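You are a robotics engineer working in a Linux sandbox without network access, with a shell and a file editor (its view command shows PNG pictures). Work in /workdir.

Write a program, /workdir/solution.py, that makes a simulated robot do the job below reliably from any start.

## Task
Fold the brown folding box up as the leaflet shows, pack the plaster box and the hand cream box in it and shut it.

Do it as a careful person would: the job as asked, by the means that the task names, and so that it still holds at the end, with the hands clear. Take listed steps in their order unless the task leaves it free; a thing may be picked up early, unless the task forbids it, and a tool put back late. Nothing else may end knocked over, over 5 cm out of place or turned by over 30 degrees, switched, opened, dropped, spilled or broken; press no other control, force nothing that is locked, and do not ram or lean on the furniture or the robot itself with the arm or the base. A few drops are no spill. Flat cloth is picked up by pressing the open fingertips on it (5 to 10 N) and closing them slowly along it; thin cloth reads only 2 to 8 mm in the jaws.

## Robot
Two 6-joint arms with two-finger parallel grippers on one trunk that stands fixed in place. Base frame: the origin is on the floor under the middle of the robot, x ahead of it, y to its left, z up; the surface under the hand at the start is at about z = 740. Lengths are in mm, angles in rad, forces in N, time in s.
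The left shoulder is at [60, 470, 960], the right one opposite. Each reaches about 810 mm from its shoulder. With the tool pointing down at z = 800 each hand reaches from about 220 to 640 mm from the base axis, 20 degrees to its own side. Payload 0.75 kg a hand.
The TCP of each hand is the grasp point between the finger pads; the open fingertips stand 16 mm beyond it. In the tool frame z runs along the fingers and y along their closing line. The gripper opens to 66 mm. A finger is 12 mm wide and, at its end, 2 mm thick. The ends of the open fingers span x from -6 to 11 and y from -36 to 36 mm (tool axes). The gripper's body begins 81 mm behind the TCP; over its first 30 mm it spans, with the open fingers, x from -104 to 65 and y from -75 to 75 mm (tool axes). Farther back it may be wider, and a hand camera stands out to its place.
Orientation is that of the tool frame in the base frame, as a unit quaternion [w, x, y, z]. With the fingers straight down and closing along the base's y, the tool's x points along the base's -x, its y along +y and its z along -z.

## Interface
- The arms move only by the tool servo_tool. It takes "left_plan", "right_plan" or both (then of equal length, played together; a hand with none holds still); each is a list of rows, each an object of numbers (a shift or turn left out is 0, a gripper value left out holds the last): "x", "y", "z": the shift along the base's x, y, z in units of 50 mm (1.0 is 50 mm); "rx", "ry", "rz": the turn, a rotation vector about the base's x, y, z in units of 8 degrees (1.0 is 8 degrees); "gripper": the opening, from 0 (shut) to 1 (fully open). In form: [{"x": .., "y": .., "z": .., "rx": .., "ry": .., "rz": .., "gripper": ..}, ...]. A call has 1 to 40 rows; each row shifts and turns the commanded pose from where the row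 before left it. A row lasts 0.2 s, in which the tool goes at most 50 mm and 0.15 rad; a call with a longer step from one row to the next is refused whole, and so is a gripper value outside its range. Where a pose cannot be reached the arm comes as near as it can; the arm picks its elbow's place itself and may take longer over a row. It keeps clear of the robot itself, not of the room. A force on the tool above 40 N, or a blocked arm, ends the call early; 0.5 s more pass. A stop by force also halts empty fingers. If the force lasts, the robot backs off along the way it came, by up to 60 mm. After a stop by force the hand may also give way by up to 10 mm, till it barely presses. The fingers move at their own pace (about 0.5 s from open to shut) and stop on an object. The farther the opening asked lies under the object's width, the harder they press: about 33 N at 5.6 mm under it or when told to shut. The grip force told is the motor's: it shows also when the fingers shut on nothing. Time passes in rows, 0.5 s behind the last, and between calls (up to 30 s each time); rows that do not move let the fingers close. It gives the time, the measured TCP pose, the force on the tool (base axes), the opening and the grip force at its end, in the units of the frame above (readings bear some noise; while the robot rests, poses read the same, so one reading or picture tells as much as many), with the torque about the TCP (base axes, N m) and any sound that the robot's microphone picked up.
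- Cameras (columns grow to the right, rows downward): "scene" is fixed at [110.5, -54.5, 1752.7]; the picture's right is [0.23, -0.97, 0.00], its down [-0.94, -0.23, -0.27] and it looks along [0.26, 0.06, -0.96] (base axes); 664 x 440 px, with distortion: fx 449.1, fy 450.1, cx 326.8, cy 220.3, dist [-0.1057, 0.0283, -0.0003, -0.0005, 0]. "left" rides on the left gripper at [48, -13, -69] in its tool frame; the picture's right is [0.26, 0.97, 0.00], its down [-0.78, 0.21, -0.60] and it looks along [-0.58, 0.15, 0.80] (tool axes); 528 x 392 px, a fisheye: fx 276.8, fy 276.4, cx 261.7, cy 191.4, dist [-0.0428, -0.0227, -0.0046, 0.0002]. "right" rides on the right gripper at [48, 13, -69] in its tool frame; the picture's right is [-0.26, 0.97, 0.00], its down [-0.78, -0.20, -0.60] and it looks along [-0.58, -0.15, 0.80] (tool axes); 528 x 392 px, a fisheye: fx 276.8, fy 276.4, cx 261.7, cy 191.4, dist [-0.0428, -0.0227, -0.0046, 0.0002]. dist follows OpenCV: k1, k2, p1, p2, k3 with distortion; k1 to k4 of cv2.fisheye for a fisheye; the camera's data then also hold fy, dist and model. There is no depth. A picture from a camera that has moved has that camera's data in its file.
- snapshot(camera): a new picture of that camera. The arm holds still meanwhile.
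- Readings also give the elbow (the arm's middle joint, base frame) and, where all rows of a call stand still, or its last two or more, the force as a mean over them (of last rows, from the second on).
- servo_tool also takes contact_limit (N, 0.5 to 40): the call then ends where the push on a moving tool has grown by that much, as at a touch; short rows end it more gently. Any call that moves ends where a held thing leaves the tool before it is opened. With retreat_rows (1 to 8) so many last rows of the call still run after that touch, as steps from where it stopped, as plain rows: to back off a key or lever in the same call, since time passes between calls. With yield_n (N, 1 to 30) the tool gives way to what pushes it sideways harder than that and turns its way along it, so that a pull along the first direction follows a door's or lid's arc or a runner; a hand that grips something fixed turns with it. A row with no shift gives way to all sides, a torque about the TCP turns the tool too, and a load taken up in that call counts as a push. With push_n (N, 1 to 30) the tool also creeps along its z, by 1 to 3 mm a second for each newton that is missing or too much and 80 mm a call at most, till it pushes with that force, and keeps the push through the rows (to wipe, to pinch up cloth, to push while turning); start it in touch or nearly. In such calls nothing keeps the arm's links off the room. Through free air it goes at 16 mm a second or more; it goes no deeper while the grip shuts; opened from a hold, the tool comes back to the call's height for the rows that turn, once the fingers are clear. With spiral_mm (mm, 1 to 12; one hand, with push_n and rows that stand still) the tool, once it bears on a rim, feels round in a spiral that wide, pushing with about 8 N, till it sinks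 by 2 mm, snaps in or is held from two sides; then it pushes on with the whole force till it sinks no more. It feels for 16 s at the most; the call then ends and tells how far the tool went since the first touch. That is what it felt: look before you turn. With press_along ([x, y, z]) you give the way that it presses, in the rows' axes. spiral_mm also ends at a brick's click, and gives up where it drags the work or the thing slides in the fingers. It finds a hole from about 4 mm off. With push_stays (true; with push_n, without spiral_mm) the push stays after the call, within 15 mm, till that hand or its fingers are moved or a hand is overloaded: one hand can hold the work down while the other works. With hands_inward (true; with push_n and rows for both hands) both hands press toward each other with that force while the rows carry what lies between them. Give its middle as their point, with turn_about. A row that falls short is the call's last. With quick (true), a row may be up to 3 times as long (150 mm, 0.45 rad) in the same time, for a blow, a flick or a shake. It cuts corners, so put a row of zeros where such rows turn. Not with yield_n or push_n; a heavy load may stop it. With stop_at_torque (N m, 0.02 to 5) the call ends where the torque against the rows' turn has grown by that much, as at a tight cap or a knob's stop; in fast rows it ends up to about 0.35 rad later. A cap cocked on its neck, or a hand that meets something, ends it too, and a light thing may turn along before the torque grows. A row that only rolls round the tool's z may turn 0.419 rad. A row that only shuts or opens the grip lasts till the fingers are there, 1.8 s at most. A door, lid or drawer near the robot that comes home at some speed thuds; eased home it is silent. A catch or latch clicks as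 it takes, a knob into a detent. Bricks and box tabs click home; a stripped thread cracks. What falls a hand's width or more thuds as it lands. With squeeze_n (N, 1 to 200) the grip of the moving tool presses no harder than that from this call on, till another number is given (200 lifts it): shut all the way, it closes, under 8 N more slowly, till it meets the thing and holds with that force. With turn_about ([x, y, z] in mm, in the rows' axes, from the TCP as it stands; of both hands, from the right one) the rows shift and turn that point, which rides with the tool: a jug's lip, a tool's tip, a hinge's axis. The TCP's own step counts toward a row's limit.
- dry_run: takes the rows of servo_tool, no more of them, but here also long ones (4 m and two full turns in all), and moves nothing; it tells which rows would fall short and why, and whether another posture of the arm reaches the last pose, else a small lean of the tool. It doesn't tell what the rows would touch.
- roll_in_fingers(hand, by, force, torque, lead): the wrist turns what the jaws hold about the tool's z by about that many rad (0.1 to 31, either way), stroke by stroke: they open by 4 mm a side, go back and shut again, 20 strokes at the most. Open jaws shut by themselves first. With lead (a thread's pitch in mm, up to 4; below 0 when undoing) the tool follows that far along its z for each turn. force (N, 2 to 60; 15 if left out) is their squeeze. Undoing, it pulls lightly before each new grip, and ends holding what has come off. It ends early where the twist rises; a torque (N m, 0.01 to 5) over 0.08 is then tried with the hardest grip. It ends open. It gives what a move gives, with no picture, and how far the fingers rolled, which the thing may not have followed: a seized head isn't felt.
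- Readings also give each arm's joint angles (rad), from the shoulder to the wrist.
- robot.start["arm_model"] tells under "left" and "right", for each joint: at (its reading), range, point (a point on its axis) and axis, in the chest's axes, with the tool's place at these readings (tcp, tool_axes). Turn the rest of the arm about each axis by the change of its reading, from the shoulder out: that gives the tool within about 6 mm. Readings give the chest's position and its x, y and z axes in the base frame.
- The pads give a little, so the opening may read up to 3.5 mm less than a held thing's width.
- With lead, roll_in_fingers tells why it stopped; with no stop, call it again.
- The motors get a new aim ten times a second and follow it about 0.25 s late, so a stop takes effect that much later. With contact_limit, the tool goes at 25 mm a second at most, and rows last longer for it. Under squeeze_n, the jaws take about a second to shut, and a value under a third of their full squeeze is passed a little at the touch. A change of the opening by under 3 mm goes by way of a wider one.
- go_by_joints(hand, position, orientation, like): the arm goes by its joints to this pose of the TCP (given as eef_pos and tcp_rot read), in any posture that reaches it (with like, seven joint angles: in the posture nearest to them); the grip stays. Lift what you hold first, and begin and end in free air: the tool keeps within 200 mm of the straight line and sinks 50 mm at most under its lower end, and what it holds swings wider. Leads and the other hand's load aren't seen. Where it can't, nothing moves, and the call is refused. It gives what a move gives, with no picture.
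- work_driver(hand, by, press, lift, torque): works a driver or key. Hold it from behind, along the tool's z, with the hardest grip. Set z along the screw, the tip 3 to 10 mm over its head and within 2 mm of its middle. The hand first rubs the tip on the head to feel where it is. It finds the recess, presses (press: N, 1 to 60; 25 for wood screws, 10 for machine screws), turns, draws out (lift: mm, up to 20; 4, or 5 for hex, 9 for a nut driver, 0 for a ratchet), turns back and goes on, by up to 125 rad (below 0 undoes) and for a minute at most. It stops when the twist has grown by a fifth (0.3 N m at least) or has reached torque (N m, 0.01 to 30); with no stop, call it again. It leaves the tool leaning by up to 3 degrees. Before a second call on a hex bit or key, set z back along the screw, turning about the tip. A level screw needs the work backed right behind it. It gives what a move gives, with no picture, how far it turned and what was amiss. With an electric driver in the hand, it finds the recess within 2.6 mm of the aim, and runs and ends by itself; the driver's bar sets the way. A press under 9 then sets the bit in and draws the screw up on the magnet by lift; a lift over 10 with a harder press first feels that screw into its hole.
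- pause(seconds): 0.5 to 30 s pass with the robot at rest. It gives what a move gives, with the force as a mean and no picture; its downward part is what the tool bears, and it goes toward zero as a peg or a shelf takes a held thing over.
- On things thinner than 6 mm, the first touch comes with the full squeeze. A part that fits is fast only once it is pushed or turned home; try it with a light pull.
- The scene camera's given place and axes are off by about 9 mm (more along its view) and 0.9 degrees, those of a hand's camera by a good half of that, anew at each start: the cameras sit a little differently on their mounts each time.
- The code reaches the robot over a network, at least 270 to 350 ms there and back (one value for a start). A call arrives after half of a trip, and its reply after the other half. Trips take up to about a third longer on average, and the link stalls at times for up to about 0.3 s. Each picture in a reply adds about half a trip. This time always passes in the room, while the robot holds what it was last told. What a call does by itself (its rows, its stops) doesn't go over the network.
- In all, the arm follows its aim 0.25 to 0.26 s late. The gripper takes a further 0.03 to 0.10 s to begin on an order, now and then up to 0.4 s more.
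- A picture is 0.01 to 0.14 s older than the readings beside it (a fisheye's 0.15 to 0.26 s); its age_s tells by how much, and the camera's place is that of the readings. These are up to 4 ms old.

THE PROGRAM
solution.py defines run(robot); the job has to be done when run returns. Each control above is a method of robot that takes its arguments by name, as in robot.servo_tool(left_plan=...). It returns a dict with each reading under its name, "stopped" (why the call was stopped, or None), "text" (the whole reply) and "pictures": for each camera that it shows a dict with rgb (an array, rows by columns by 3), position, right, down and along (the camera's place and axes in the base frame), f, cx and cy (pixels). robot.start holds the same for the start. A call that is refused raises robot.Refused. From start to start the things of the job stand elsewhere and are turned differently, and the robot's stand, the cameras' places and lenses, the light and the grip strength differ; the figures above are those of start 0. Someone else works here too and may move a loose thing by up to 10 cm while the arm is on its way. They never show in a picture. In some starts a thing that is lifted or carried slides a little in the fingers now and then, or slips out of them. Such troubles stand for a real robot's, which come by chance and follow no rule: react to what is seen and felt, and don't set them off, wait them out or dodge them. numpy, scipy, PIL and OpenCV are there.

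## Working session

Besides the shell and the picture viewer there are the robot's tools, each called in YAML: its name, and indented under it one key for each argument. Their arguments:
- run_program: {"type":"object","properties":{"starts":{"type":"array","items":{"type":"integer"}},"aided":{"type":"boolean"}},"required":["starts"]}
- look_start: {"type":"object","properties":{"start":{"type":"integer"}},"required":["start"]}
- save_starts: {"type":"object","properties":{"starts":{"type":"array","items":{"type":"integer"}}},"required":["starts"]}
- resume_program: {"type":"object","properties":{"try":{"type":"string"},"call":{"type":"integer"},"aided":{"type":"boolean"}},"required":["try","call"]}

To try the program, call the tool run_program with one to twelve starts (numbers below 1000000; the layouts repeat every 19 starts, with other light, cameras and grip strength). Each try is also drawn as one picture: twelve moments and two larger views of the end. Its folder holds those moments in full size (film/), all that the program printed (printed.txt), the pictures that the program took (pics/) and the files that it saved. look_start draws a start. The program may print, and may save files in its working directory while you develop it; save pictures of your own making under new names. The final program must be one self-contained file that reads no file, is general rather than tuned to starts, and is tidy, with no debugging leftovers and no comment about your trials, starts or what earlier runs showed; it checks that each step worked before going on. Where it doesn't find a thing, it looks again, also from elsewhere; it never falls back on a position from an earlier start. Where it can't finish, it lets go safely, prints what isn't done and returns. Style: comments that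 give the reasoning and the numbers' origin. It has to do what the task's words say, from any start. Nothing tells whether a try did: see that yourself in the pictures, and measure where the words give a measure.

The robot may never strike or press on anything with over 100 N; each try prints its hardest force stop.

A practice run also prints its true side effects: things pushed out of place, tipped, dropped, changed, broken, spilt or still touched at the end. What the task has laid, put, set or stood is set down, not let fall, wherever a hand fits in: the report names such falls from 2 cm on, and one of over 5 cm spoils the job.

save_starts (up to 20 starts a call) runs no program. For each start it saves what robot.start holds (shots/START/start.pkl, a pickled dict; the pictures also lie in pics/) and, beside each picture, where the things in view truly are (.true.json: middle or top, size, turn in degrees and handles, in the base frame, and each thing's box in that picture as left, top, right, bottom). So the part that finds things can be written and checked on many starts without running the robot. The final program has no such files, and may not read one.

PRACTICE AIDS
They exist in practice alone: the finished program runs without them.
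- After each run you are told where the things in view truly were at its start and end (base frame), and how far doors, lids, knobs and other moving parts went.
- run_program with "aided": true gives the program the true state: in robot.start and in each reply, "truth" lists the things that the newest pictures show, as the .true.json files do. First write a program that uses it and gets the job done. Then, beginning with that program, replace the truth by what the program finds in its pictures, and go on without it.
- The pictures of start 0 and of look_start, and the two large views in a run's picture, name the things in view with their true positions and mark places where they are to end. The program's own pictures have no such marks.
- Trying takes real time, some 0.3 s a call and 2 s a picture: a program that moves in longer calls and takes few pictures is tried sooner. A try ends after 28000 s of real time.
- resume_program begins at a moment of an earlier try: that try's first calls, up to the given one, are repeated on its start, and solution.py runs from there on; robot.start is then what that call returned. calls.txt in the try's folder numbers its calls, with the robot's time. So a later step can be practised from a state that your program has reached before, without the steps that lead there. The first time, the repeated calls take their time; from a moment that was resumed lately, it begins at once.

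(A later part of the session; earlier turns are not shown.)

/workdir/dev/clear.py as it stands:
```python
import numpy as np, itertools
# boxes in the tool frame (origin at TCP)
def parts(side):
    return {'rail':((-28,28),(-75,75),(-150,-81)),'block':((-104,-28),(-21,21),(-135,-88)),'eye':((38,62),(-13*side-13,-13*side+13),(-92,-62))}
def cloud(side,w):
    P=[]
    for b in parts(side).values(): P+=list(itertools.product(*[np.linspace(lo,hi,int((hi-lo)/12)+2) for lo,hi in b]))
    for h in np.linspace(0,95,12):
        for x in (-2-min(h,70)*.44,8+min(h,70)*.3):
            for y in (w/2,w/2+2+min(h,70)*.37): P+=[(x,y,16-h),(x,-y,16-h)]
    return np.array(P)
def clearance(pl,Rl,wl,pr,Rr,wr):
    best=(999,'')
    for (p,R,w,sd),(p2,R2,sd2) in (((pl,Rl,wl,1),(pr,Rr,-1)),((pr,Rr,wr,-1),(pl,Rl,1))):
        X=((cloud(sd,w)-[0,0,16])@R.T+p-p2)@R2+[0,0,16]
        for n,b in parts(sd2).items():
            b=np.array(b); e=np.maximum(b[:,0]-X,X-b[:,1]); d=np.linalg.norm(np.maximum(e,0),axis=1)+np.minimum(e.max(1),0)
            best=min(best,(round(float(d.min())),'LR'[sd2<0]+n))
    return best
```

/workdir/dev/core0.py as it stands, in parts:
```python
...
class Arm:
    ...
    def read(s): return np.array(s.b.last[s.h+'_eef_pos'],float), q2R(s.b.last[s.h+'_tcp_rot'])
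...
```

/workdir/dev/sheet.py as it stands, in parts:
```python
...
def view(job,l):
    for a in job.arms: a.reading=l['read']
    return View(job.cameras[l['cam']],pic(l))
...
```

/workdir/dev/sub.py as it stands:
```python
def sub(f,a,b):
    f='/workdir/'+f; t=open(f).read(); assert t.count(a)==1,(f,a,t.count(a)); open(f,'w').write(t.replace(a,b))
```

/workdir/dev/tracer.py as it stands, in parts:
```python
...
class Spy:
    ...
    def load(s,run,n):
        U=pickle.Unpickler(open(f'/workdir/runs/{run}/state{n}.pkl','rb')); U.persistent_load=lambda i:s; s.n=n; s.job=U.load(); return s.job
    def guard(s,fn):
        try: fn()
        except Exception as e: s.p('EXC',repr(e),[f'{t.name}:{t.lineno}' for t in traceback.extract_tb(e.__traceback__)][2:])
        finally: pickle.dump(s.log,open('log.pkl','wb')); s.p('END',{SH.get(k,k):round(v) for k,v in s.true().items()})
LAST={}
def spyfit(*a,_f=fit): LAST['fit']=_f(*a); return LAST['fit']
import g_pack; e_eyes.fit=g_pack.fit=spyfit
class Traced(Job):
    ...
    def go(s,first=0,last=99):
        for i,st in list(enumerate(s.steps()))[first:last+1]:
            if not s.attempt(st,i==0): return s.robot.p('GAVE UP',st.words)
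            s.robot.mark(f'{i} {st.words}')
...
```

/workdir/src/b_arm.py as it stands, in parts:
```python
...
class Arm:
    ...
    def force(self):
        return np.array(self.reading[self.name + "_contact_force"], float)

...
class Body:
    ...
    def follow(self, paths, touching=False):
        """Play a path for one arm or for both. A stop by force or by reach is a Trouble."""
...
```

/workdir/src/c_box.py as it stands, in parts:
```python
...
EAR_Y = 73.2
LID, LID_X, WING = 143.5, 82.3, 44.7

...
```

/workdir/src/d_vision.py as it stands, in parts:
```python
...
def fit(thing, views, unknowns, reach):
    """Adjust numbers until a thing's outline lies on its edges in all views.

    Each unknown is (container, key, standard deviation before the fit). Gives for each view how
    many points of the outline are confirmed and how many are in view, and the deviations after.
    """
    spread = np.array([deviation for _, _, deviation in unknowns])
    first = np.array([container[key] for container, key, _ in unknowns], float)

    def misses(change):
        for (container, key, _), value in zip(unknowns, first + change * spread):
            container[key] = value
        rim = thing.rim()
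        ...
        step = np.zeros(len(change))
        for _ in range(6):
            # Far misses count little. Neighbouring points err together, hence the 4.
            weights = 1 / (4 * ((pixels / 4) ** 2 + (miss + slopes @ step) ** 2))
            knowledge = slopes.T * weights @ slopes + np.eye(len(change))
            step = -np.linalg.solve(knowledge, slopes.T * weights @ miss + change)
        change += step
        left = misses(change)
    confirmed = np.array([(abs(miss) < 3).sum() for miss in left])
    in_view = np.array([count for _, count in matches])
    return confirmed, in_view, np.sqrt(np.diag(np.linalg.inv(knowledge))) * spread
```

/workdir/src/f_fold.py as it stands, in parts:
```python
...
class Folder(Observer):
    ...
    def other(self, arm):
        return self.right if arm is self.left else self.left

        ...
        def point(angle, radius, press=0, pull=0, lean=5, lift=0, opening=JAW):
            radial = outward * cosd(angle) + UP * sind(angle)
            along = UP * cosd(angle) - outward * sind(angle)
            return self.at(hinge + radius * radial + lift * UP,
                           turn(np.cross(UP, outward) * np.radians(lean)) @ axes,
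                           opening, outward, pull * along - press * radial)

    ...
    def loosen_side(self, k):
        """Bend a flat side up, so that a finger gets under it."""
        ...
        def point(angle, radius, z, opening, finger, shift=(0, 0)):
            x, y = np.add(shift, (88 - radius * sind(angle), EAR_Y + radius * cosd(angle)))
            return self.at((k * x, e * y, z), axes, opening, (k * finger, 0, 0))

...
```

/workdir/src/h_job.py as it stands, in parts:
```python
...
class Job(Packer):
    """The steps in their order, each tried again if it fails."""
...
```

run_program:
  starts: [433,434]
  aided: true

```text
start 433: the program ran to its end; ended at 70 s after 28 calls; force stops 0; side effects: none; picture: runs/106_start433/film.png
truly, at the start (base frame, mm): brown folding box middle [434.0, 47.0, 741.0], turned -10.0 degrees; plaster box middle [287.0, -292.0, 751.0], turned 76.0 degrees; brown folding box inside top [434.0, 49.0, 743.0], turned -10.0 degrees; hand cream box middle [613.0, -180.0, 753.0], turned 54.0 degrees; brown folding box inner wall middle [406.0, -113.0, 741.0], turned to -0.0 degrees (shut 90.0, open 0.0); brown folding box wall top middle [411.0, -84.0, 741.0], turned to -0.0 degrees (shut 90.0, open 0.0); brown folding box front wall middle [416.0, -54.0, 741.0], turned to -0.0 degrees (shut 90.0, open 0.0); brown folding box left front ear middle [305.0, -34.0, 741.0], turned to -0.0 degrees (shut 90.0, open 0.0); brown folding box right front ear middle [528.0, -73.0, 741.0], turned to -0.0 degrees (shut 90.0, open 0.0); yellow-taped parcel middle [338.0, -435.0, 761.0], turned -93.0 degrees; brown folding box left side middle [323.0, 67.0, 741.0], turned to -0.0 degrees (shut 90.0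, open 0.0); brown folding box left back ear middle [340.0, 168.0, 741.0], turned to 0.0 degrees (shut 90.0, open 0.0); brown folding box right side middle [545.0, 28.0, 741.0], turned to -0.0 degrees (shut 90.0, open 0.0); brown folding box back wall middle [452.0, 149.0, 741.0], turned to -0.0 degrees (shut 90.0, open 0.0); orange-taped parcel middle [338.0, -528.0, 766.0], turned -87.0 degrees; brown folding box left lid wing middle [368.0, 266.0, 741.0], turned to 0.0 degrees (shut 90.0, open 0.0)
truly, at the end (base frame, mm): brown folding box middle [434.0, 47.0, 741.0], turned -10.0 degrees; plaster box middle [287.0, -292.0, 751.0], turned 76.0 degrees; brown folding box inside top [434.0, 49.0, 743.0], turned -10.0 degrees; hand cream box middle [613.0, -180.0, 753.0], turned 54.0 degrees; green face cloth middle [458.0, 533.0, 758.0], its own corners [[379.0, 535.0, 745.0], [461.0, 465.0, 743.0], [606.0, 580.0, 743.0], [356.0, 582.0, 743.0]], 39% lying open; brown folding box left lid wing middle [368.0, 266.0, 741.0], turned to 0.0 degrees (shut 90.0, open 0.0); brown folding box inner wall middle [406.0, -113.0, 741.0], turned to -0.0 degrees (shut 90.0, open 0.0); brown folding box left front ear middle [305.0, -34.0, 741.0], turned to -0.0 degrees (shut 90.0, open 0.0); brown folding box wall top middle [411.0, -84.0, 741.0], turned to -0.0 degrees (shut 90.0, open 0.0); brown folding box lid flap middle [485.0, 338.0, 741.0], turned to 0.0 degrees (shut 90.0, open 0.0); brown folding box front wall middle [416.0, -54.0, 741.0], turned to -0.0 degrees (shut 90.0, open 0.0); yellow-taped parcel middle [338.0, -435.0, 761.0], turned -93.0 degrees; brown folding box lid middle [469.0, 246.0, 741.0], turned to 0.0 degrees (shut 90.0, open 0.0); brown folding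 box left back ear middle [340.0, 168.0, 741.0], turned to 0.0 degrees (shut 90.0, open 0.0); brown folding box left side middle [323.0, 67.0, 741.0], turned to -0.0 degrees (shut 90.0, open 0.0); brown folding box right front ear middle [528.0, -73.0, 741.0], turned to -0.0 degrees (shut 90.0, open 0.0)
truly, parts that move: brown folding box inner wall turns from 90 (shut) to 0 (open) degrees: -0 at the start, -0 to -0 on the way, -0 at the end; brown folding box wall top turns from 90 (shut) to 0 (open) degrees: -0 at the start, -0 to -0 on the way, -0 at the end; brown folding box front wall turns from 90 (shut) to 0 (open) degrees: -0 at the start, -0 to -0 on the way, -0 at the end; brown folding box left front ear turns from 90 (shut) to 0 (open) degrees: -0 at the start, -0 to -0 on the way, -0 at the end; brown folding box right front ear turns from 90 (shut) to 0 (open) degrees: -0 at the start, -0 to -0 on the way, -0 at the end; brown folding box left side turns from 90 (shut) to 0 (open) degrees: -0 at the start, -0 to -0 on the way, -0 at the end; brown folding box left back ear turns from 90 (shut) to 0 (open) degrees: 0 at the start, 0 to 0 on the way, 0 at the end; brown folding box right side turns from 90 (shut) to 0 (open) degrees: -0 at the start, -0 to -0 on the way, -0 at the end

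start 434: the program ran to its end; ended at 73 s after 28 calls; force stops 0; side effects: none; picture: runs/106_start434/film.png
truly, at the start (base frame, mm): brown folding box middle [362.0, 34.0, 741.0], turned 5.0 degrees; plaster box middle [445.0, -274.0, 751.0], turned 85.0 degrees; brown folding box inside top [362.0, 36.0, 743.0], turned 5.0 degrees; hand cream box middle [326.0, -396.0, 753.0], turned -168.0 degrees; brown folding box left side middle [249.0, 25.0, 741.0], turned to -0.0 degrees (shut 90.0, open 0.0); brown folding box left front ear middle [258.0, -77.0, 741.0], turned to -0.0 degrees (shut 90.0, open 0.0); brown folding box front wall middle [370.0, -69.0, 741.0], turned to -0.0 degrees (shut 90.0, open 0.0); brown folding box wall top middle [373.0, -99.0, 741.0], turned to -0.0 degrees (shut 90.0, open 0.0); brown folding box left back ear middle [241.0, 127.0, 741.0], turned to 0.0 degrees (shut 90.0, open 0.0); brown folding box back wall middle [354.0, 137.0, 741.0], turned to -0.0 degrees (shut 90.0, open 0.0); brown folding box inner wall middle [375.0, -128.0, 741.0], turned to -0.0 degrees (shut 90.0, open 0.0); brown folding box right side middle [475.0, 43.0, 741.0], turned to -0.0 degrees (shut 90.0, open 0.0); yellow-taped parcel middle [338.0, -485.0, 761.0], turned -93.0 degrees; brown folding box right front ear middle [483.0, -59.0, 741.0], turned to -0.0 degrees (shut 90.0, open 0.0); brown folding box right back ear middle [467.0, 145.0, 741.0], turned to 0.0 degrees (shut 90.0, open 0.0); brown folding box left lid wing middle [244.0, 230.0, 741.0], turned to 0.0 degrees (shut 90.0, open 0.0)
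truly, at the end (base frame, mm): brown folding box middle [362.0, 34.0, 741.0], turned 5.0 degrees; plaster box middle [445.0, -274.0, 751.0], turned 85.0 degrees; brown folding box inside top [362.0, 36.0, 743.0], turned 5.0 degrees; hand cream box middle [326.0, -396.0, 753.0], turned -168.0 degrees; brown folding box lid flap middle [339.0, 328.0, 741.0], turned to 0.0 degrees (shut 90.0, open 0.0); green face cloth middle [458.0, 483.0, 758.0], its own corners [[379.0, 485.0, 745.0], [461.0, 415.0, 743.0], [606.0, 530.0, 743.0], [356.0, 532.0, 743.0]], 39% lying open; brown folding box left front ear middle [258.0, -77.0, 741.0], turned to -0.0 degrees (shut 90.0, open 0.0); brown folding box inner wall middle [375.0, -128.0, 741.0], turned to -0.0 degrees (shut 90.0, open 0.0); brown folding box wall top middle [373.0, -99.0, 741.0], turned to -0.0 degrees (shut 90.0, open 0.0); brown folding box front wall middle [370.0, -69.0, 741.0], turned to -0.0 degrees (shut 90.0, open 0.0); brown folding box lid middle [346.0, 235.0, 741.0], turned to 0.0 degrees (shut 90.0, open 0.0); brown folding box left lid wing middle [244.0, 230.0, 741.0], turned to 0.0 degrees (shut 90.0, open 0.0); brown folding box right lid wing middle [448.0, 246.0, 741.0], turned to 0.0 degrees (shut 90.0, open 0.0); brown folding box left side middle [249.0, 25.0, 741.0], turned to -0.0 degrees (shut 90.0, open 0.0); brown folding box right front ear middle [483.0, -59.0, 741.0], turned to -0.0 degrees (shut 90.0, open 0.0); yellow-taped parcel middle [338.0, -485.0, 761.0], turned -93.0 degrees
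truly, parts that move: brown folding box left side turns from 90 (shut) to 0 (open) degrees: -0 at the start, -0 to -0 on the way, -0 at the end; brown folding box left front ear turns from 90 (shut) to 0 (open) degrees: -0 at the start, -0 to -0 on the way, -0 at the end; brown folding box front wall turns from 90 (shut) to 0 (open) degrees: -0 at the start, -0 to -0 on the way, -0 at the end; brown folding box wall top turns from 90 (shut) to 0 (open) degrees: -0 at the start, -0 to -0 on the way, -0 at the end; brown folding box left back ear turns from 90 (shut) to 0 (open) degrees: 0 at the start, 0 to 0 on the way, 0 at the end; brown folding box back wall turns from 90 (shut) to 0 (open) degrees: -0 at the start, -0 to -0 on the way, -0 at the end; brown folding box inner wall turns from 90 (shut) to 0 (open) degrees: -0 at the start, -0 to -0 on the way, -0 at the end; brown folding box right side turns from 90 (shut) to 0 (open) degrees: -0 at the start, -0 to -0 on the way, -0 at the end
```

```bash
cd /workdir && dev/build; for d in runs/106_*; do echo "## $d"; sed -n '/MARK 0/,$p' $d/log.txt | cut -c1-150; done
```

```text
## runs/106_start433
## runs/106_start434
```

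```bash
cd /workdir && tail -3 runs/106_start433/log.txt | cut -c1-200; cat > solution.py <<'E'
import sys; sys.path.insert(0,'/workdir/dev')
from tracer import *
def braced(s,arm,*points,step=3):
        if abs(step-53/15)>0.01: return Job.braced(s,arm,*points,step=step)
        holder, path = s.other(arm), arm.path(*points, step=step)
        brace = [holder.goal._replace(force=np.r_[-0.65 * point.force[:2], holder.goal.force[2]]) for point in path]
        for a,b in zip(path,brace): s.follow({arm:[a],holder:[b]},touching=True)
        raise SystemError('done')
Traced.braced=braced
def run(robot):
    spy=Spy(robot)
    spy.guard(lambda:Traced(spy).go(0,1))
E
```

```text
26 overlook:67 R(-118,-265,281) e(-1,2,1) F(0,-3,-2) w66 
28 EXC PicklingError("Can't pickle <class '<run_path>.T2'>: import of module '<run_path>' failed") ['go:104', 'attempt:64', 'prepare:38', 'survey:80', 'dump:63']
28 END {'front': 0, 'top': 0, 'inner': 0, 'back': 0, 'lid': 0, 'flap': 0, 'NS': 0, 'NFE': 0, 'NBE': 0, 'NW': 0, 'FS': 0, 'FFE': 0, 'FBE': 0, 'FW': 0, 'x': 434, 'y': 49, 'yaw': -10}
```

run_program:
  starts: [433,434]
  aided: true

```text
start 433: the program ran to its end; ended at 261 s after 105 calls; force stops 0; side effects: order box is still touched; picture: runs/107_start433/film.png
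truly, at the start (base frame, mm): brown folding box middle [434.0, 47.0, 741.0], turned -10.0 degrees; plaster box middle [287.0, -292.0, 751.0], turned 76.0 degrees; brown folding box inside top [434.0, 49.0, 743.0], turned -10.0 degrees; hand cream box middle [613.0, -180.0, 753.0], turned 54.0 degrees; brown folding box inner wall middle [406.0, -113.0, 741.0], turned to -0.0 degrees (shut 90.0, open 0.0); brown folding box wall top middle [411.0, -84.0, 741.0], turned to -0.0 degrees (shut 90.0, open 0.0); brown folding box front wall middle [416.0, -54.0, 741.0], turned to -0.0 degrees (shut 90.0, open 0.0); brown folding box left front ear middle [305.0, -34.0, 741.0], turned to -0.0 degrees (shut 90.0, open 0.0); brown folding box right front ear middle [528.0, -73.0, 741.0], turned to -0.0 degrees (shut 90.0, open 0.0); yellow-taped parcel middle [338.0, -435.0, 761.0], turned -93.0 degrees; brown folding box left side middle [323.0, 67.0, 741.0], turned to -0.0 degrees (shut 90.0, open 0.0); brown folding box left back ear middle [340.0, 168.0, 741.0], turned to 0.0 degrees (shut 90.0, open 0.0); brown folding box right side middle [545.0, 28.0, 741.0], turned to -0.0 degrees (shut 90.0, open 0.0); brown folding box back wall middle [452.0, 149.0, 741.0], turned to -0.0 degrees (shut 90.0, open 0.0); orange-taped parcel middle [338.0, -528.0, 766.0], turned -87.0 degrees; brown folding box left lid wing middle [368.0, 266.0, 741.0], turned to 0.0 degrees (shut 90.0, open 0.0)
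truly, at the end (base frame, mm): brown folding box middle [390.0, 80.0, 741.0], turned 1.0 degrees; plaster box middle [287.0, -292.0, 751.0], turned 76.0 degrees; brown folding box inside top [390.0, 81.0, 743.0], turned 1.0 degrees; hand cream box middle [613.0, -180.0, 753.0], turned 54.0 degrees; brown folding box left side middle [277.0, 78.0, 746.0], turned to 10.2 degrees (shut 90.0, open 0.0); brown folding box left back ear middle [275.0, 180.0, 746.0], turned to 0.1 degrees (shut 90.0, open 0.0); brown folding box right side middle [503.0, 82.0, 741.0], turned to 0.1 degrees (shut 90.0, open 0.0); brown folding box front wall middle [392.0, -24.0, 742.0], turned to 0.1 degrees (shut 90.0, open 0.0); brown folding box back wall middle [388.0, 183.0, 741.0], turned to 0.1 degrees (shut 90.0, open 0.0); brown folding box wall top middle [392.0, -53.0, 742.0], turned to -0.2 degrees (shut 90.0, open 0.0); brown folding box right front ear middle [505.0, -21.0, 742.0], turned to 0.0 degrees (shut 90.0, open 0.0); brown folding box right back ear middle [501.0, 184.0, 742.0], turned to 0.1 degrees (shut 90.0, open 0.0); brown folding box left front ear middle [279.0, -25.0, 746.0], turned to 0.0 degrees (shut 90.0, open 0.0); brown folding box inner wall middle [393.0, -83.0, 742.0], turned to 0.2 degrees (shut 90.0, open 0.0); brown folding box left lid wing middle [284.0, 282.0, 742.0], turned to 0.1 degrees (shut 90.0, open 0.0); brown folding box lid middle [386.0, 281.0, 742.0], turned to -0.0 degrees (shut 90.0, open 0.0)
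truly, parts that move: brown folding box inner wall turns from 90 (shut) to 0 (open) degrees: -0 at the start, -0 to 0.3 on the way, 0.2 at the end; brown folding box wall top turns from 90 (shut) to 0 (open) degrees: -0 at the start, -0.2 to -0 on the way, -0.2 at the end; brown folding box front wall turns from 90 (shut) to 0 (open) degrees: -0 at the start, -0 to 0.1 on the way, 0.1 at the end; brown folding box left front ear turns from 90 (shut) to 0 (open) degrees: -0 at the start, -0 to -0 on the way, 0 at the end; brown folding box right front ear turns from 90 (shut) to 0 (open) degrees: -0 at the start, -0 to -0 on the way, 0 at the end; brown folding box left side turns from 90 (shut) to 0 (open) degrees: -0 at the start, -0 to 29.4 on the way, 10.2 at the end; brown folding box left back ear turns from 90 (shut) to 0 (open) degrees: 0 at the start, 0 to 0.1 on the way, 0.1 at the end; brown folding box right side turns from 90 (shut) to 0 (open) degrees: -0 at the start, -0 to 0.1 on the way, 0.1 at the end

start 434: the program ran to its end; ended at 233 s after 93 calls; force stops 0; side effects: order box is still touched; order box left side is still touched; picture: runs/107_start434/film.png
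truly, at the start (base frame, mm): brown folding box middle [362.0, 34.0, 741.0], turned 5.0 degrees; plaster box middle [445.0, -274.0, 751.0], turned 85.0 degrees; brown folding box inside top [362.0, 36.0, 743.0], turned 5.0 degrees; hand cream box middle [326.0, -396.0, 753.0], turned -168.0 degrees; brown folding box left side middle [249.0, 25.0, 741.0], turned to -0.0 degrees (shut 90.0, open 0.0); brown folding box left front ear middle [258.0, -77.0, 741.0], turned to -0.0 degrees (shut 90.0, open 0.0); brown folding box front wall middle [370.0, -69.0, 741.0], turned to -0.0 degrees (shut 90.0, open 0.0); brown folding box wall top middle [373.0, -99.0, 741.0], turned to -0.0 degrees (shut 90.0, open 0.0); brown folding box left back ear middle [241.0, 127.0, 741.0], turned to 0.0 degrees (shut 90.0, open 0.0); brown folding box back wall middle [354.0, 137.0, 741.0], turned to -0.0 degrees (shut 90.0, open 0.0); brown folding box inner wall middle [375.0, -128.0, 741.0], turned to -0.0 degrees (shut 90.0, open 0.0); brown folding box right side middle [475.0, 43.0, 741.0], turned to -0.0 degrees (shut 90.0, open 0.0); yellow-taped parcel middle [338.0, -485.0, 761.0], turned -93.0 degrees; brown folding box right front ear middle [483.0, -59.0, 741.0], turned to -0.0 degrees (shut 90.0, open 0.0); brown folding box right back ear middle [467.0, 145.0, 741.0], turned to 0.0 degrees (shut 90.0, open 0.0); brown folding box left lid wing middle [244.0, 230.0, 741.0], turned to 0.0 degrees (shut 90.0, open 0.0)
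truly, at the end (base frame, mm): brown folding box middle [384.0, 72.0, 741.0], turned 2.0 degrees; plaster box middle [445.0, -274.0, 751.0], turned 85.0 degrees; brown folding box inside top [384.0, 74.0, 743.0], turned 2.0 degrees; hand cream box middle [326.0, -396.0, 753.0], turned -168.0 degrees; brown folding box left side middle [278.0, 67.0, 760.0], turned to 43.1 degrees (shut 90.0, open 0.0); brown folding box left back ear middle [274.0, 170.0, 760.0], turned to 0.0 degrees (shut 90.0, open 0.0); brown folding box right side middle [497.0, 76.0, 741.0], turned to 0.0 degrees (shut 90.0, open 0.0); brown folding box front wall middle [388.0, -31.0, 742.0], turned to 0.1 degrees (shut 90.0, open 0.0); brown folding box back wall middle [380.0, 175.0, 741.0], turned to 0.1 degrees (shut 90.0, open 0.0); brown folding box wall top middle [390.0, -61.0, 742.0], turned to -0.1 degrees (shut 90.0, open 0.0); brown folding box right front ear middle [501.0, -26.0, 742.0], turned to 0.0 degrees (shut 90.0, open 0.0); brown folding box left front ear middle [283.0, -35.0, 760.0], turned to 0.0 degrees (shut 90.0, open 0.0); brown folding box right back ear middle [493.0, 179.0, 741.0], turned to 0.0 degrees (shut 90.0, open 0.0); brown folding box inner wall middle [391.0, -91.0, 742.0], turned to 0.1 degrees (shut 90.0, open 0.0); brown folding box left lid wing middle [274.0, 272.0, 742.0], turned to 0.1 degrees (shut 90.0, open 0.0); brown folding box lid middle [376.0, 273.0, 742.0], turned to -0.0 degrees (shut 90.0, open 0.0)
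truly, parts that move: brown folding box left side turns from 90 (shut) to 0 (open) degrees: -0 at the start, -0 to 43.1 on the way, 43.1 at the end; brown folding box left front ear turns from 90 (shut) to 0 (open) degrees: -0 at the start, -0 to -0 on the way, 0 at the end; brown folding box front wall turns from 90 (shut) to 0 (open) degrees: -0 at the start, -0 to 0.2 on the way, 0.1 at the end; brown folding box wall top turns from 90 (shut) to 0 (open) degrees: -0 at the start, -0.1 to -0 on the way, -0.1 at the end; brown folding box left back ear turns from 90 (shut) to 0 (open) degrees: 0 at the start, 0 to 0 on the way, 0 at the end; brown folding box back wall turns from 90 (shut) to 0 (open) degrees: -0 at the start, -0 to 0.1 on the way, 0.1 at the end; brown folding box inner wall turns from 90 (shut) to 0 (open) degrees: -0 at the start, -0 to 0.1 on the way, 0.1 at the end; brown folding box right side turns from 90 (shut) to 0 (open) degrees: -0 at the start, -0 to -0 on the way, 0 at the end
```

```bash
cd /workdir && dev/build; for d in runs/107_*; do echo "## $d"; sed -n '/MARK 0/,$p' $d/log.txt | cut -c1-150; done
```

```text
## runs/107_start433
85 == MARK 0 lay the blank out t=135
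86 hold:71 R(18,1,14) e(-2,-1,0) F(-3,-5,2) w66 
87 hold:73 R(22,4,3) e(2,2,2) F(6,11,20) w66 
89    see err [ 1.6 -7.8 -1.2] 107/107 165/169
90 pry:101 L(-113,32,13) e(0,1,0) F(2,-1,1) w66 [R(5,8,19)] 
91 pry:102 L(-107,30,4) e(-1,-1,0) F(-18,2,2) w66 R(20,4,3) e(0,1,2) F(11,3,20) w65 
92 pry:104 L(-106,31,4) e(1,0,-1) F(-12,-1,-3) w66 R(20,3,4) e(0,0,2) F(6,-1,18) w66 
93 pry:104 L(-105,31,7) e(1,0,0) F(-14,0,-3) w66 R(20,3,3) e(0,0,2) F(5,-1,18) w66 NS=4
94 pry:104 L(-105,31,10) e(1,0,0) F(-14,-1,-3) w66 R(20,3,3) e(0,0,2) F(9,0,17) w66 NS=6
95 pry:104 L(-104,31,12) e(1,0,-1) F(-13,-1,-4) w66 R(20,3,4) e(0,0,2) F(9,0,18) w66 NS=9
96 pry:104 L(-104,31,15) e(1,0,0) F(-15,0,-3) w66 R(20,3,4) e(0,0,2) F(7,-4,19) w66 NS=12
97 pry:104 L(-103,31,17) e(1,0,-1) F(-16,2,-3) w66 R(20,3,4) e(0,0,2) F(7,-4,18) w66 NS=14 box(390,81,1,0)
98 pry:104 L(-102,31,20) e(1,0,-2) F(-16,3,-1) w66 R(21,3,3) e(1,0,2) F(7,-5,19) w66 NS=17
99 pry:104 L(-101,31,24) e(2,0,0) F(-16,4,-1) w66 R(21,3,3) e(1,0,2) F(8,-4,20) w66 NS=22
100 pry:104 L(-99,31,28) e(2,0,1) F(-16,3,0) w66 R(21,3,3) e(1,0,2) F(7,-4,19) w66 NS=26
101 pry:104 L(-98,31,30) e(2,0,1) F(-12,-1,0) w66 R(21,3,3) e(1,0,2) F(11,0,20) w66 NS=29
102 pry:104 L(-94,30,34) e(4,-1,3) F(-3,-1,-2) w66 R(21,3,3) e(1,0,1) F(12,4,24) w66 NS=24
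103 pry:104 L(-77,36,37) e(20,5,3) F(2,-3,-1) w66 R(20,3,3) e(0,0,2) F(5,-5,19) w66 NS=10
104 pry:104 L(-78,37,37) e(17,6,1) F(0,-2,-3) w66 R(20,3,3) e(0,0,2) F(8,-1,21) w66 
105 pry:104 L(-78,38,38) e(15,7,0) F(0,-1,-2) w66 R(20,3,3) e(0,0,2) F(5,-4,19) w66 
105 EXC SystemError('done') ['go:104', 'attempt:64', 'raise_side:132', 'loosen_side:117', 'pry:104', 'braced:8']
105 END {'front': 0, 'top': 0, 'inner': 0, 'back': 0, 'lid': 0, 'flap': 0, 'NS': 10, 'NFE': 0, 'NBE': 0, 'NW': 0, 'FS': 0, 'FFE': 0, 'FBE': 0, 'FW': 0
## runs/107_start434
73 == MARK 0 lay the blank out t=115
74 hold:71 R(20,1,15) e(0,-1,1) F(-4,-5,1) w66 
75 hold:73 R(21,2,2) e(1,0,0) F(4,6,19) w65 
77    see err [ 2.2 -3.8  0. ] 104/107 169/183
78 pry:101 L(-113,31,14) e(-1,0,0) F(0,0,1) w66 [R(4,4,18)] 
79 pry:102 L(-106,30,4) e(1,-1,1) F(-18,4,1) w66 R(21,2,2) e(1,0,0) F(15,7,21) w65 
80 pry:104 L(-105,30,4) e(1,-1,-1) F(-12,-2,-2) w66 R(21,2,2) e(1,-1,0) F(8,-2,15) w66 
81 pry:104 L(-105,30,8) e(1,-1,1) F(-13,-1,-2) w66 R(21,1,1) e(1,-1,0) F(8,-1,17) w66 NS=4
82 pry:104 L(-105,31,11) e(2,0,1) F(-13,-1,-3) w66 R(21,1,1) e(1,-1,0) F(9,0,18) w66 NS=8
83 pry:104 L(-104,31,13) e(1,0,1) F(-12,-3,-3) w66 R(21,1,1) e(1,-1,0) F(7,-1,18) w66 NS=10
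84 pry:104 L(-104,32,15) e(1,1,0) F(-13,0,-3) w66 R(21,2,1) e(1,-1,0) F(8,-1,17) w66 NS=12
85 pry:104 L(-103,32,18) e(2,1,-1) F(-12,-1,-3) w66 R(21,2,2) e(1,-1,0) F(7,-1,16) w66 NS=15
86 pry:104 L(-102,33,19) e(2,2,-2) F(-13,-1,-4) w66 R(21,2,2) e(1,-1,0) F(8,-4,17) w66 NS=16
87 pry:104 L(-101,33,21) e(2,2,-3) F(-15,3,0) w66 R(20,2,1) e(1,-1,0) F(8,-1,16) w66 NS=19 box(384,73,2,0)
88 pry:104 L(-99,33,25) e(2,2,-2) F(-13,-1,-1) w66 R(20,2,1) e(1,-1,0) F(10,-1,16) w66 NS=23
89 pry:104 L(-98,33,28) e(2,2,-1) F(-15,3,0) w66 R(21,2,1) e(1,-1,0) F(9,-1,19) w66 NS=27
90 pry:104 L(-97,33,30) e(1,2,-1) F(-13,1,3) w66 R(21,2,1) e(1,-1,0) F(6,-2,17) w66 NS=30
91 pry:104 L(-95,33,34) e(2,2,-1) F(-15,3,2) w66 R(21,2,1) e(1,-1,0) F(8,-3,18) w66 NS=34
92 pry:104 L(-92,33,37) e(2,2,0) F(-15,5,4) w66 R(21,2,1) e(1,-1,0) F(9,-2,18) w66 NS=38
93 pry:104 L(-90,33,40) e(3,2,2) F(-15,5,5) w66 R(21,2,1) e(1,-1,0) F(6,-5,20) w66 NS=43
93 EXC SystemError('done') ['go:104', 'attempt:64', 'raise_side:132', 'loosen_side:117', 'pry:104', 'braced:8']
93 END {'front': 0, 'top': 0, 'inner': 0, 'back': 0, 'lid': 0, 'flap': 0, 'NS': 43, 'NFE': 0, 'NBE': 0, 'NW': 0, 'FS': 0, 'FFE': 0, 'FBE': 0, 'FW': 0,
```

```bash
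cd /workdir && cat tmp/sol_res.py; cat > tmp/sol_pry.py <<'E'
import sys; sys.path.insert(0,'/workdir/dev')
from tracer import *
def run(robot):
    spy=Spy(robot)
    def main():
        j=spy.load(RUN,N)
        r=spy.pause(seconds=0.5)
        for a in j.arms: a.reading=r
        j.loosen_side(-1)
    spy.guard(main)
E
(cat tmp/sol_pry.py; echo "RUN,N='107_start434',73") > solution.py
```

```text
import sys; sys.path[:0]=['/workdir/dev']
from tracer import *
def run(robot):
    spy=Spy(robot); spy.guard(lambda:spy.load(RUN,N).go(FIRST,LASTSTEP))
```

resume_program:
  try: "107_start434"
  call: 73
  aided: true

```text
start 434: the program ran to its end; ended at 230 s after 12 calls; force stops 0; side effects: order box is still touched; picture: runs/108_start434/film.png
truly, at the start (base frame, mm): brown folding box middle [362.0, 34.0, 741.0], turned 5.0 degrees; plaster box middle [445.0, -274.0, 751.0], turned 85.0 degrees; brown folding box inside top [362.0, 36.0, 743.0], turned 5.0 degrees; hand cream box middle [326.0, -396.0, 753.0], turned -168.0 degrees; brown folding box left side middle [249.0, 25.0, 741.0], turned to -0.0 degrees (shut 90.0, open 0.0); brown folding box left front ear middle [258.0, -77.0, 741.0], turned to -0.0 degrees (shut 90.0, open 0.0); brown folding box front wall middle [370.0, -69.0, 741.0], turned to -0.0 degrees (shut 90.0, open 0.0); brown folding box wall top middle [373.0, -99.0, 741.0], turned to -0.0 degrees (shut 90.0, open 0.0); brown folding box left back ear middle [241.0, 127.0, 741.0], turned to 0.0 degrees (shut 90.0, open 0.0); brown folding box back wall middle [354.0, 137.0, 741.0], turned to -0.0 degrees (shut 90.0, open 0.0); brown folding box inner wall middle [375.0, -128.0, 741.0], turned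 to -0.0 degrees (shut 90.0, open 0.0); brown folding box right side middle [475.0, 43.0, 741.0], turned to -0.0 degrees (shut 90.0, open 0.0); yellow-taped parcel middle [338.0, -485.0, 761.0], turned -93.0 degrees; brown folding box right front ear middle [483.0, -59.0, 741.0], turned to -0.0 degrees (shut 90.0, open 0.0); brown folding box right back ear middle [467.0, 145.0, 741.0], turned to 0.0 degrees (shut 90.0, open 0.0); brown folding box left lid wing middle [244.0, 230.0, 741.0], turned to 0.0 degrees (shut 90.0, open 0.0)
truly, at the end (base frame, mm): brown folding box middle [384.0, 71.0, 741.0], turned 3.0 degrees; plaster box middle [445.0, -274.0, 751.0], turned 85.0 degrees; brown folding box inside top [384.0, 72.0, 743.0], turned 3.0 degrees; hand cream box middle [326.0, -396.0, 753.0], turned -168.0 degrees; brown folding box left side middle [273.0, 65.0, 752.0], turned to 23.6 degrees (shut 90.0, open 0.0); brown folding box left back ear middle [268.0, 167.0, 752.0], turned to 0.0 degrees (shut 90.0, open 0.0); brown folding box right side middle [497.0, 77.0, 742.0], turned to 0.0 degrees (shut 90.0, open 0.0); brown folding box front wall middle [390.0, -32.0, 742.0], turned to 0.1 degrees (shut 90.0, open 0.0); brown folding box back wall middle [378.0, 174.0, 741.0], turned to 0.0 degrees (shut 90.0, open 0.0); brown folding box wall top middle [391.0, -62.0, 742.0], turned to -0.1 degrees (shut 90.0, open 0.0); brown folding box right front ear middle [502.0, -25.0, 742.0], turned to 0.0 degrees (shut 90.0, open 0.0); brown folding box left front ear middle [279.0, -38.0, 752.0], turned to 0.0 degrees (shut 90.0, open 0.0); brown folding box right back ear middle [491.0, 179.0, 742.0], turned to 0.1 degrees (shut 90.0, open 0.0); brown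 folding box inner wall middle [393.0, -92.0, 742.0], turned to 0.1 degrees (shut 90.0, open 0.0); brown folding box left lid wing middle [271.0, 269.0, 742.0], turned to 0.1 degrees (shut 90.0, open 0.0); brown folding box lid middle [373.0, 272.0, 741.0], turned to -0.0 degrees (shut 90.0, open 0.0)
truly, parts that move: brown folding box left side turns from 90 (shut) to 0 (open) degrees: -0 at the start, -0 to 48.2 on the way, 23.6 at the end; brown folding box left front ear turns from 90 (shut) to 0 (open) degrees: -0 at the start, -0 to -0 on the way, 0 at the end; brown folding box front wall turns from 90 (shut) to 0 (open) degrees: -0 at the start, -0 to 0.1 on the way, 0.1 at the end; brown folding box wall top turns from 90 (shut) to 0 (open) degrees: -0 at the start, -0.1 to -0 on the way, -0.1 at the end; brown folding box left back ear turns from 90 (shut) to 0 (open) degrees: 0 at the start, 0 to 0 on the way, 0 at the end; brown folding box back wall turns from 90 (shut) to 0 (open) degrees: -0 at the start, -0 to 0.1 on the way, 0 at the end; brown folding box inner wall turns from 90 (shut) to 0 (open) degrees: -0 at the start, -0 to 0.1 on the way, 0.1 at the end; brown folding box right side turns from 90 (shut) to 0 (open) degrees: -0 at the start, -0 to -0 on the way, 0 at the end
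```

```bash
cd /workdir && dev/build; cut -c1-190 runs/108_*/log.txt; python3 - <<'E'
import cv2,glob,numpy as np
T=[]
for s,(a,b) in ((433,(88,98)),(434,(76,86))):
    F=sorted(glob.glob(f'/workdir/runs/105_start{s}/pics/*.png'))
    print([f.split('/')[-1] for f in F][38:62])
E
```

```text
74  box(382,73,4,0) cream(326,-396,13,-168,0) plaster(445,-274,11,85,0)
75 hold:71 R(21,3,16) e(1,1,3) F(-1,-1,1) w66 
76 hold:73 R(20,2,2) e(0,0,0) F(0,1,18) w66 
78    see err [ 2.1 -3.7  0. ] 104/108 173/188
79 pry:101 L(-113,31,14) e(-1,0,1) F(0,-1,1) w66 [R(1,0,18)] 
80 pry:102 L(-106,30,4) e(1,-1,1) F(-16,3,0) w66 R(20,2,2) e(0,0,0) F(14,5,20) w65 
81 pry:104 L(-89,31,42) e(4,0,4) F(-14,2,5) w66 R(21,1,1) e(1,-1,0) F(4,-4,16) w66 NS=46
82 pry:106 [L(-13,4,6)] [R(5,-5,18)] NS=48 box(384,73,3,0)
83 pry:107 L(-104,29,41) e(0,-2,0) F(2,-3,-2) w66 R(21,0,2) e(1,-2,0) F(1,3,9) w66 NS=24
85    see err [ 1.7 -3.5 -0. ] NS 24/24~2 54/74 149/171
85 END {'front': 0, 'top': 0, 'inner': 0, 'back': 0, 'lid': 0, 'flap': 0, 'NS': 24, 'NFE': 0, 'NBE': 0, 'NW': 0, 'FS': 0, 'FFE': 0, 'FBE': 0, 'FW': 0, 'x': 384, 'y': 72, 'yaw': 3}
['086_right.png', '089_right.png', '091_right.png', '094_right.png', '096_right.png', '098_right.png', '101_right.png', '103_right.png', '110_left.png', '111_scene.png', '122_left.png', '123_right.png', '124_scene.png', '127_left.png', '128_scene.png', '135_left.png', '136_scene.png', '148_left.png', '149_right.png', '150_scene.png', '159_left.png', '160_right.png', '161_scene.png', '164_left.png']
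['086_right.png', '088_right.png', '095_left.png', '096_scene.png', '107_left.png', '108_right.png', '109_scene.png', '112_left.png', '113_scene.png', '120_left.png', '121_scene.png', '133_left.png', '134_right.png', '135_scene.png', '138_left.png', '139_scene.png', '145_left.png', '147_scene.png', '160_left.png', '161_right.png', '163_scene.png', '166_left.png', '167_scene.png', '179_left.png']
```

```bash
cd /workdir && python3 - <<'E'
import ast,collections,re
src=open('solution.py').read(); t=ast.parse(src)
names=collections.Counter(re.findall(r'[A-Za-z_]\w*',re.sub(r'#.*','',src)))
for n in ast.walk(t):
    if isinstance(n,(ast.FunctionDef,ast.ClassDef)) and names[n.name]<2: print('def',n.name)
    if isinstance(n,ast.FunctionDef):
        st={x.id for x in ast.walk(n) if isinstance(x,ast.Name) and isinstance(x.ctx,ast.Store)}|{a.arg for a in n.args.args}
        ld={x.id for x in ast.walk(n) if isinstance(x,ast.Name) and isinstance(x.ctx,ast.Load)}
        u=st-ld-{'_','self'}
        if u: print(n.name,u)
for n in t.body:
    if isinstance(n,ast.Assign):
        for x in ast.walk(n.targets[0]):
            if isinstance(x,ast.Name) and names[x.id]<2: print('const',x.id)
E
grep -n "fit(" solution.py; grep -c "#" solution.py; ls start0/pics; ls tmp/*leaf* 2>/dev/null
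```

```text
def run
const WING
653:def fit(thing, views, unknowns, reach):
786:        confirmed, in_view, _ = fit(self.box, views, unknowns, 50)
801:            fit(self.box, views, unknowns, 20)
806:            confirmed, in_view, _ = fit(self.box, views, unknowns, 12)
1412:        confirmed, in_view, _ = fit(good, [view], [(good.state, key, 8) for key in BENCH], 30)
69
000_left.json
000_left.png
000_right.json
000_right.png
000_scene.json
000_scene.png
```

View /workdir/runs/105_start428/film.png

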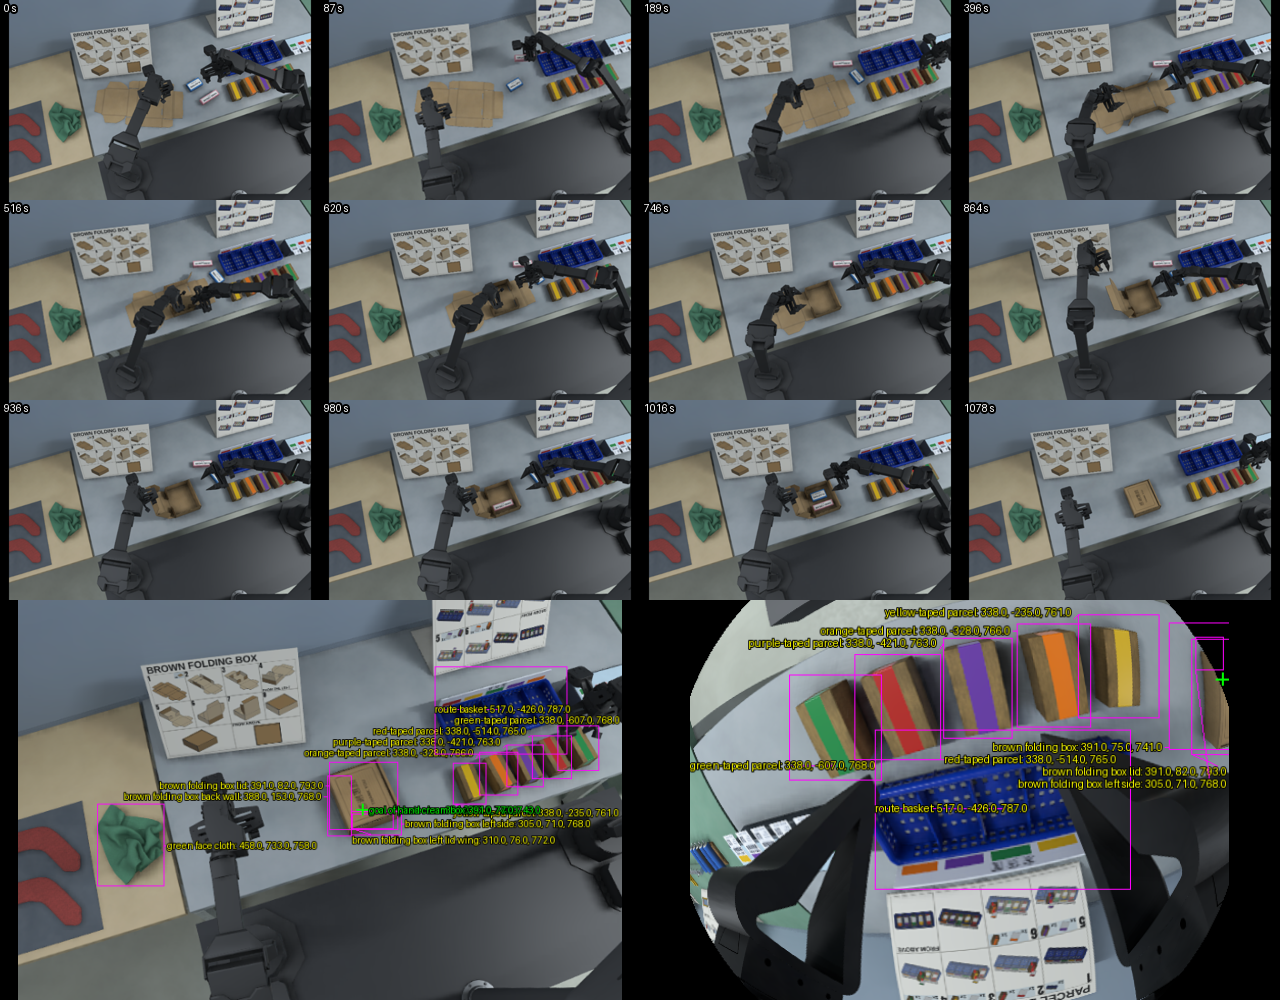

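```bash
cd /workdir/dev && python3 - <<'E'
from sub import sub
sub('src/c_box.py','LID, LID_X, WING = 143.5, 82.3, 44.7','LID, LID_X = 143.5, 82.3')
sub('src/d_vision.py','''many points of the outline are confirmed and how many are in view, and the deviations after.''','''many points of the outline are confirmed and how many are in view.''')
sub('src/d_vision.py','''    confirmed = np.array([(abs(miss) < 3).sum() for miss in left])
    in_view = np.array([count for _, count in matches])
    return confirmed, in_view, np.sqrt(np.diag(np.linalg.inv(knowledge))) * spread''','''    confirmed = np.array([(abs(miss) < 3).sum() for miss in left])
    return confirmed, np.array([count for _, count in matches])''')
E
cd /workdir; sed -i 's/confirmed, in_view, _ = fit/confirmed, in_view = fit/' src/e_eyes.py src/g_pack.py
sed -i "s/def spyfit(\*a,_f=fit): LAST\['fit'\]=_f(\*a); return LAST\['fit'\]/def spyfit(*a,_f=fit): r=_f(*a); LAST['fit']=(*r,np.zeros(len(a[2]))); return r/" dev/tracer.py; grep -n "def spyfit" dev/tracer.py
dev/build; diff solution.py tmp/sol_105.py; python3 -B -c "import solution"; cp solution.py tmp/sol_109.py
```

```text
72:def spyfit(*a,_f=fit): r=_f(*a); LAST['fit']=(*r,np.zeros(len(a[2]))); return r
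352c352
< LID, LID_X = 143.5, 82.3
---
> LID, LID_X, WING = 143.5, 82.3, 44.7
657c657
<     many points of the outline are confirmed and how many are in view.
---
>     many points of the outline are confirmed and how many are in view, and the deviations after.
683c683,684
<     return confirmed, np.array([count for _, count in matches])
---
>     in_view = np.array([count for _, count in matches])
>     return confirmed, in_view, np.sqrt(np.diag(np.linalg.inv(knowledge))) * spread
785c786
<         confirmed, in_view = fit(self.box, views, unknowns, 50)
---
>         confirmed, in_view, _ = fit(self.box, views, unknowns, 50)
805c806
<             confirmed, in_view = fit(self.box, views, unknowns, 12)
---
>             confirmed, in_view, _ = fit(self.box, views, unknowns, 12)
1411c1412
<         confirmed, in_view = fit(good, [view], [(good.state, key, 8) for key in BENCH], 30)
---
>         confirmed, in_view, _ = fit(good, [view], [(good.state, key, 8) for key in BENCH], 30)
```

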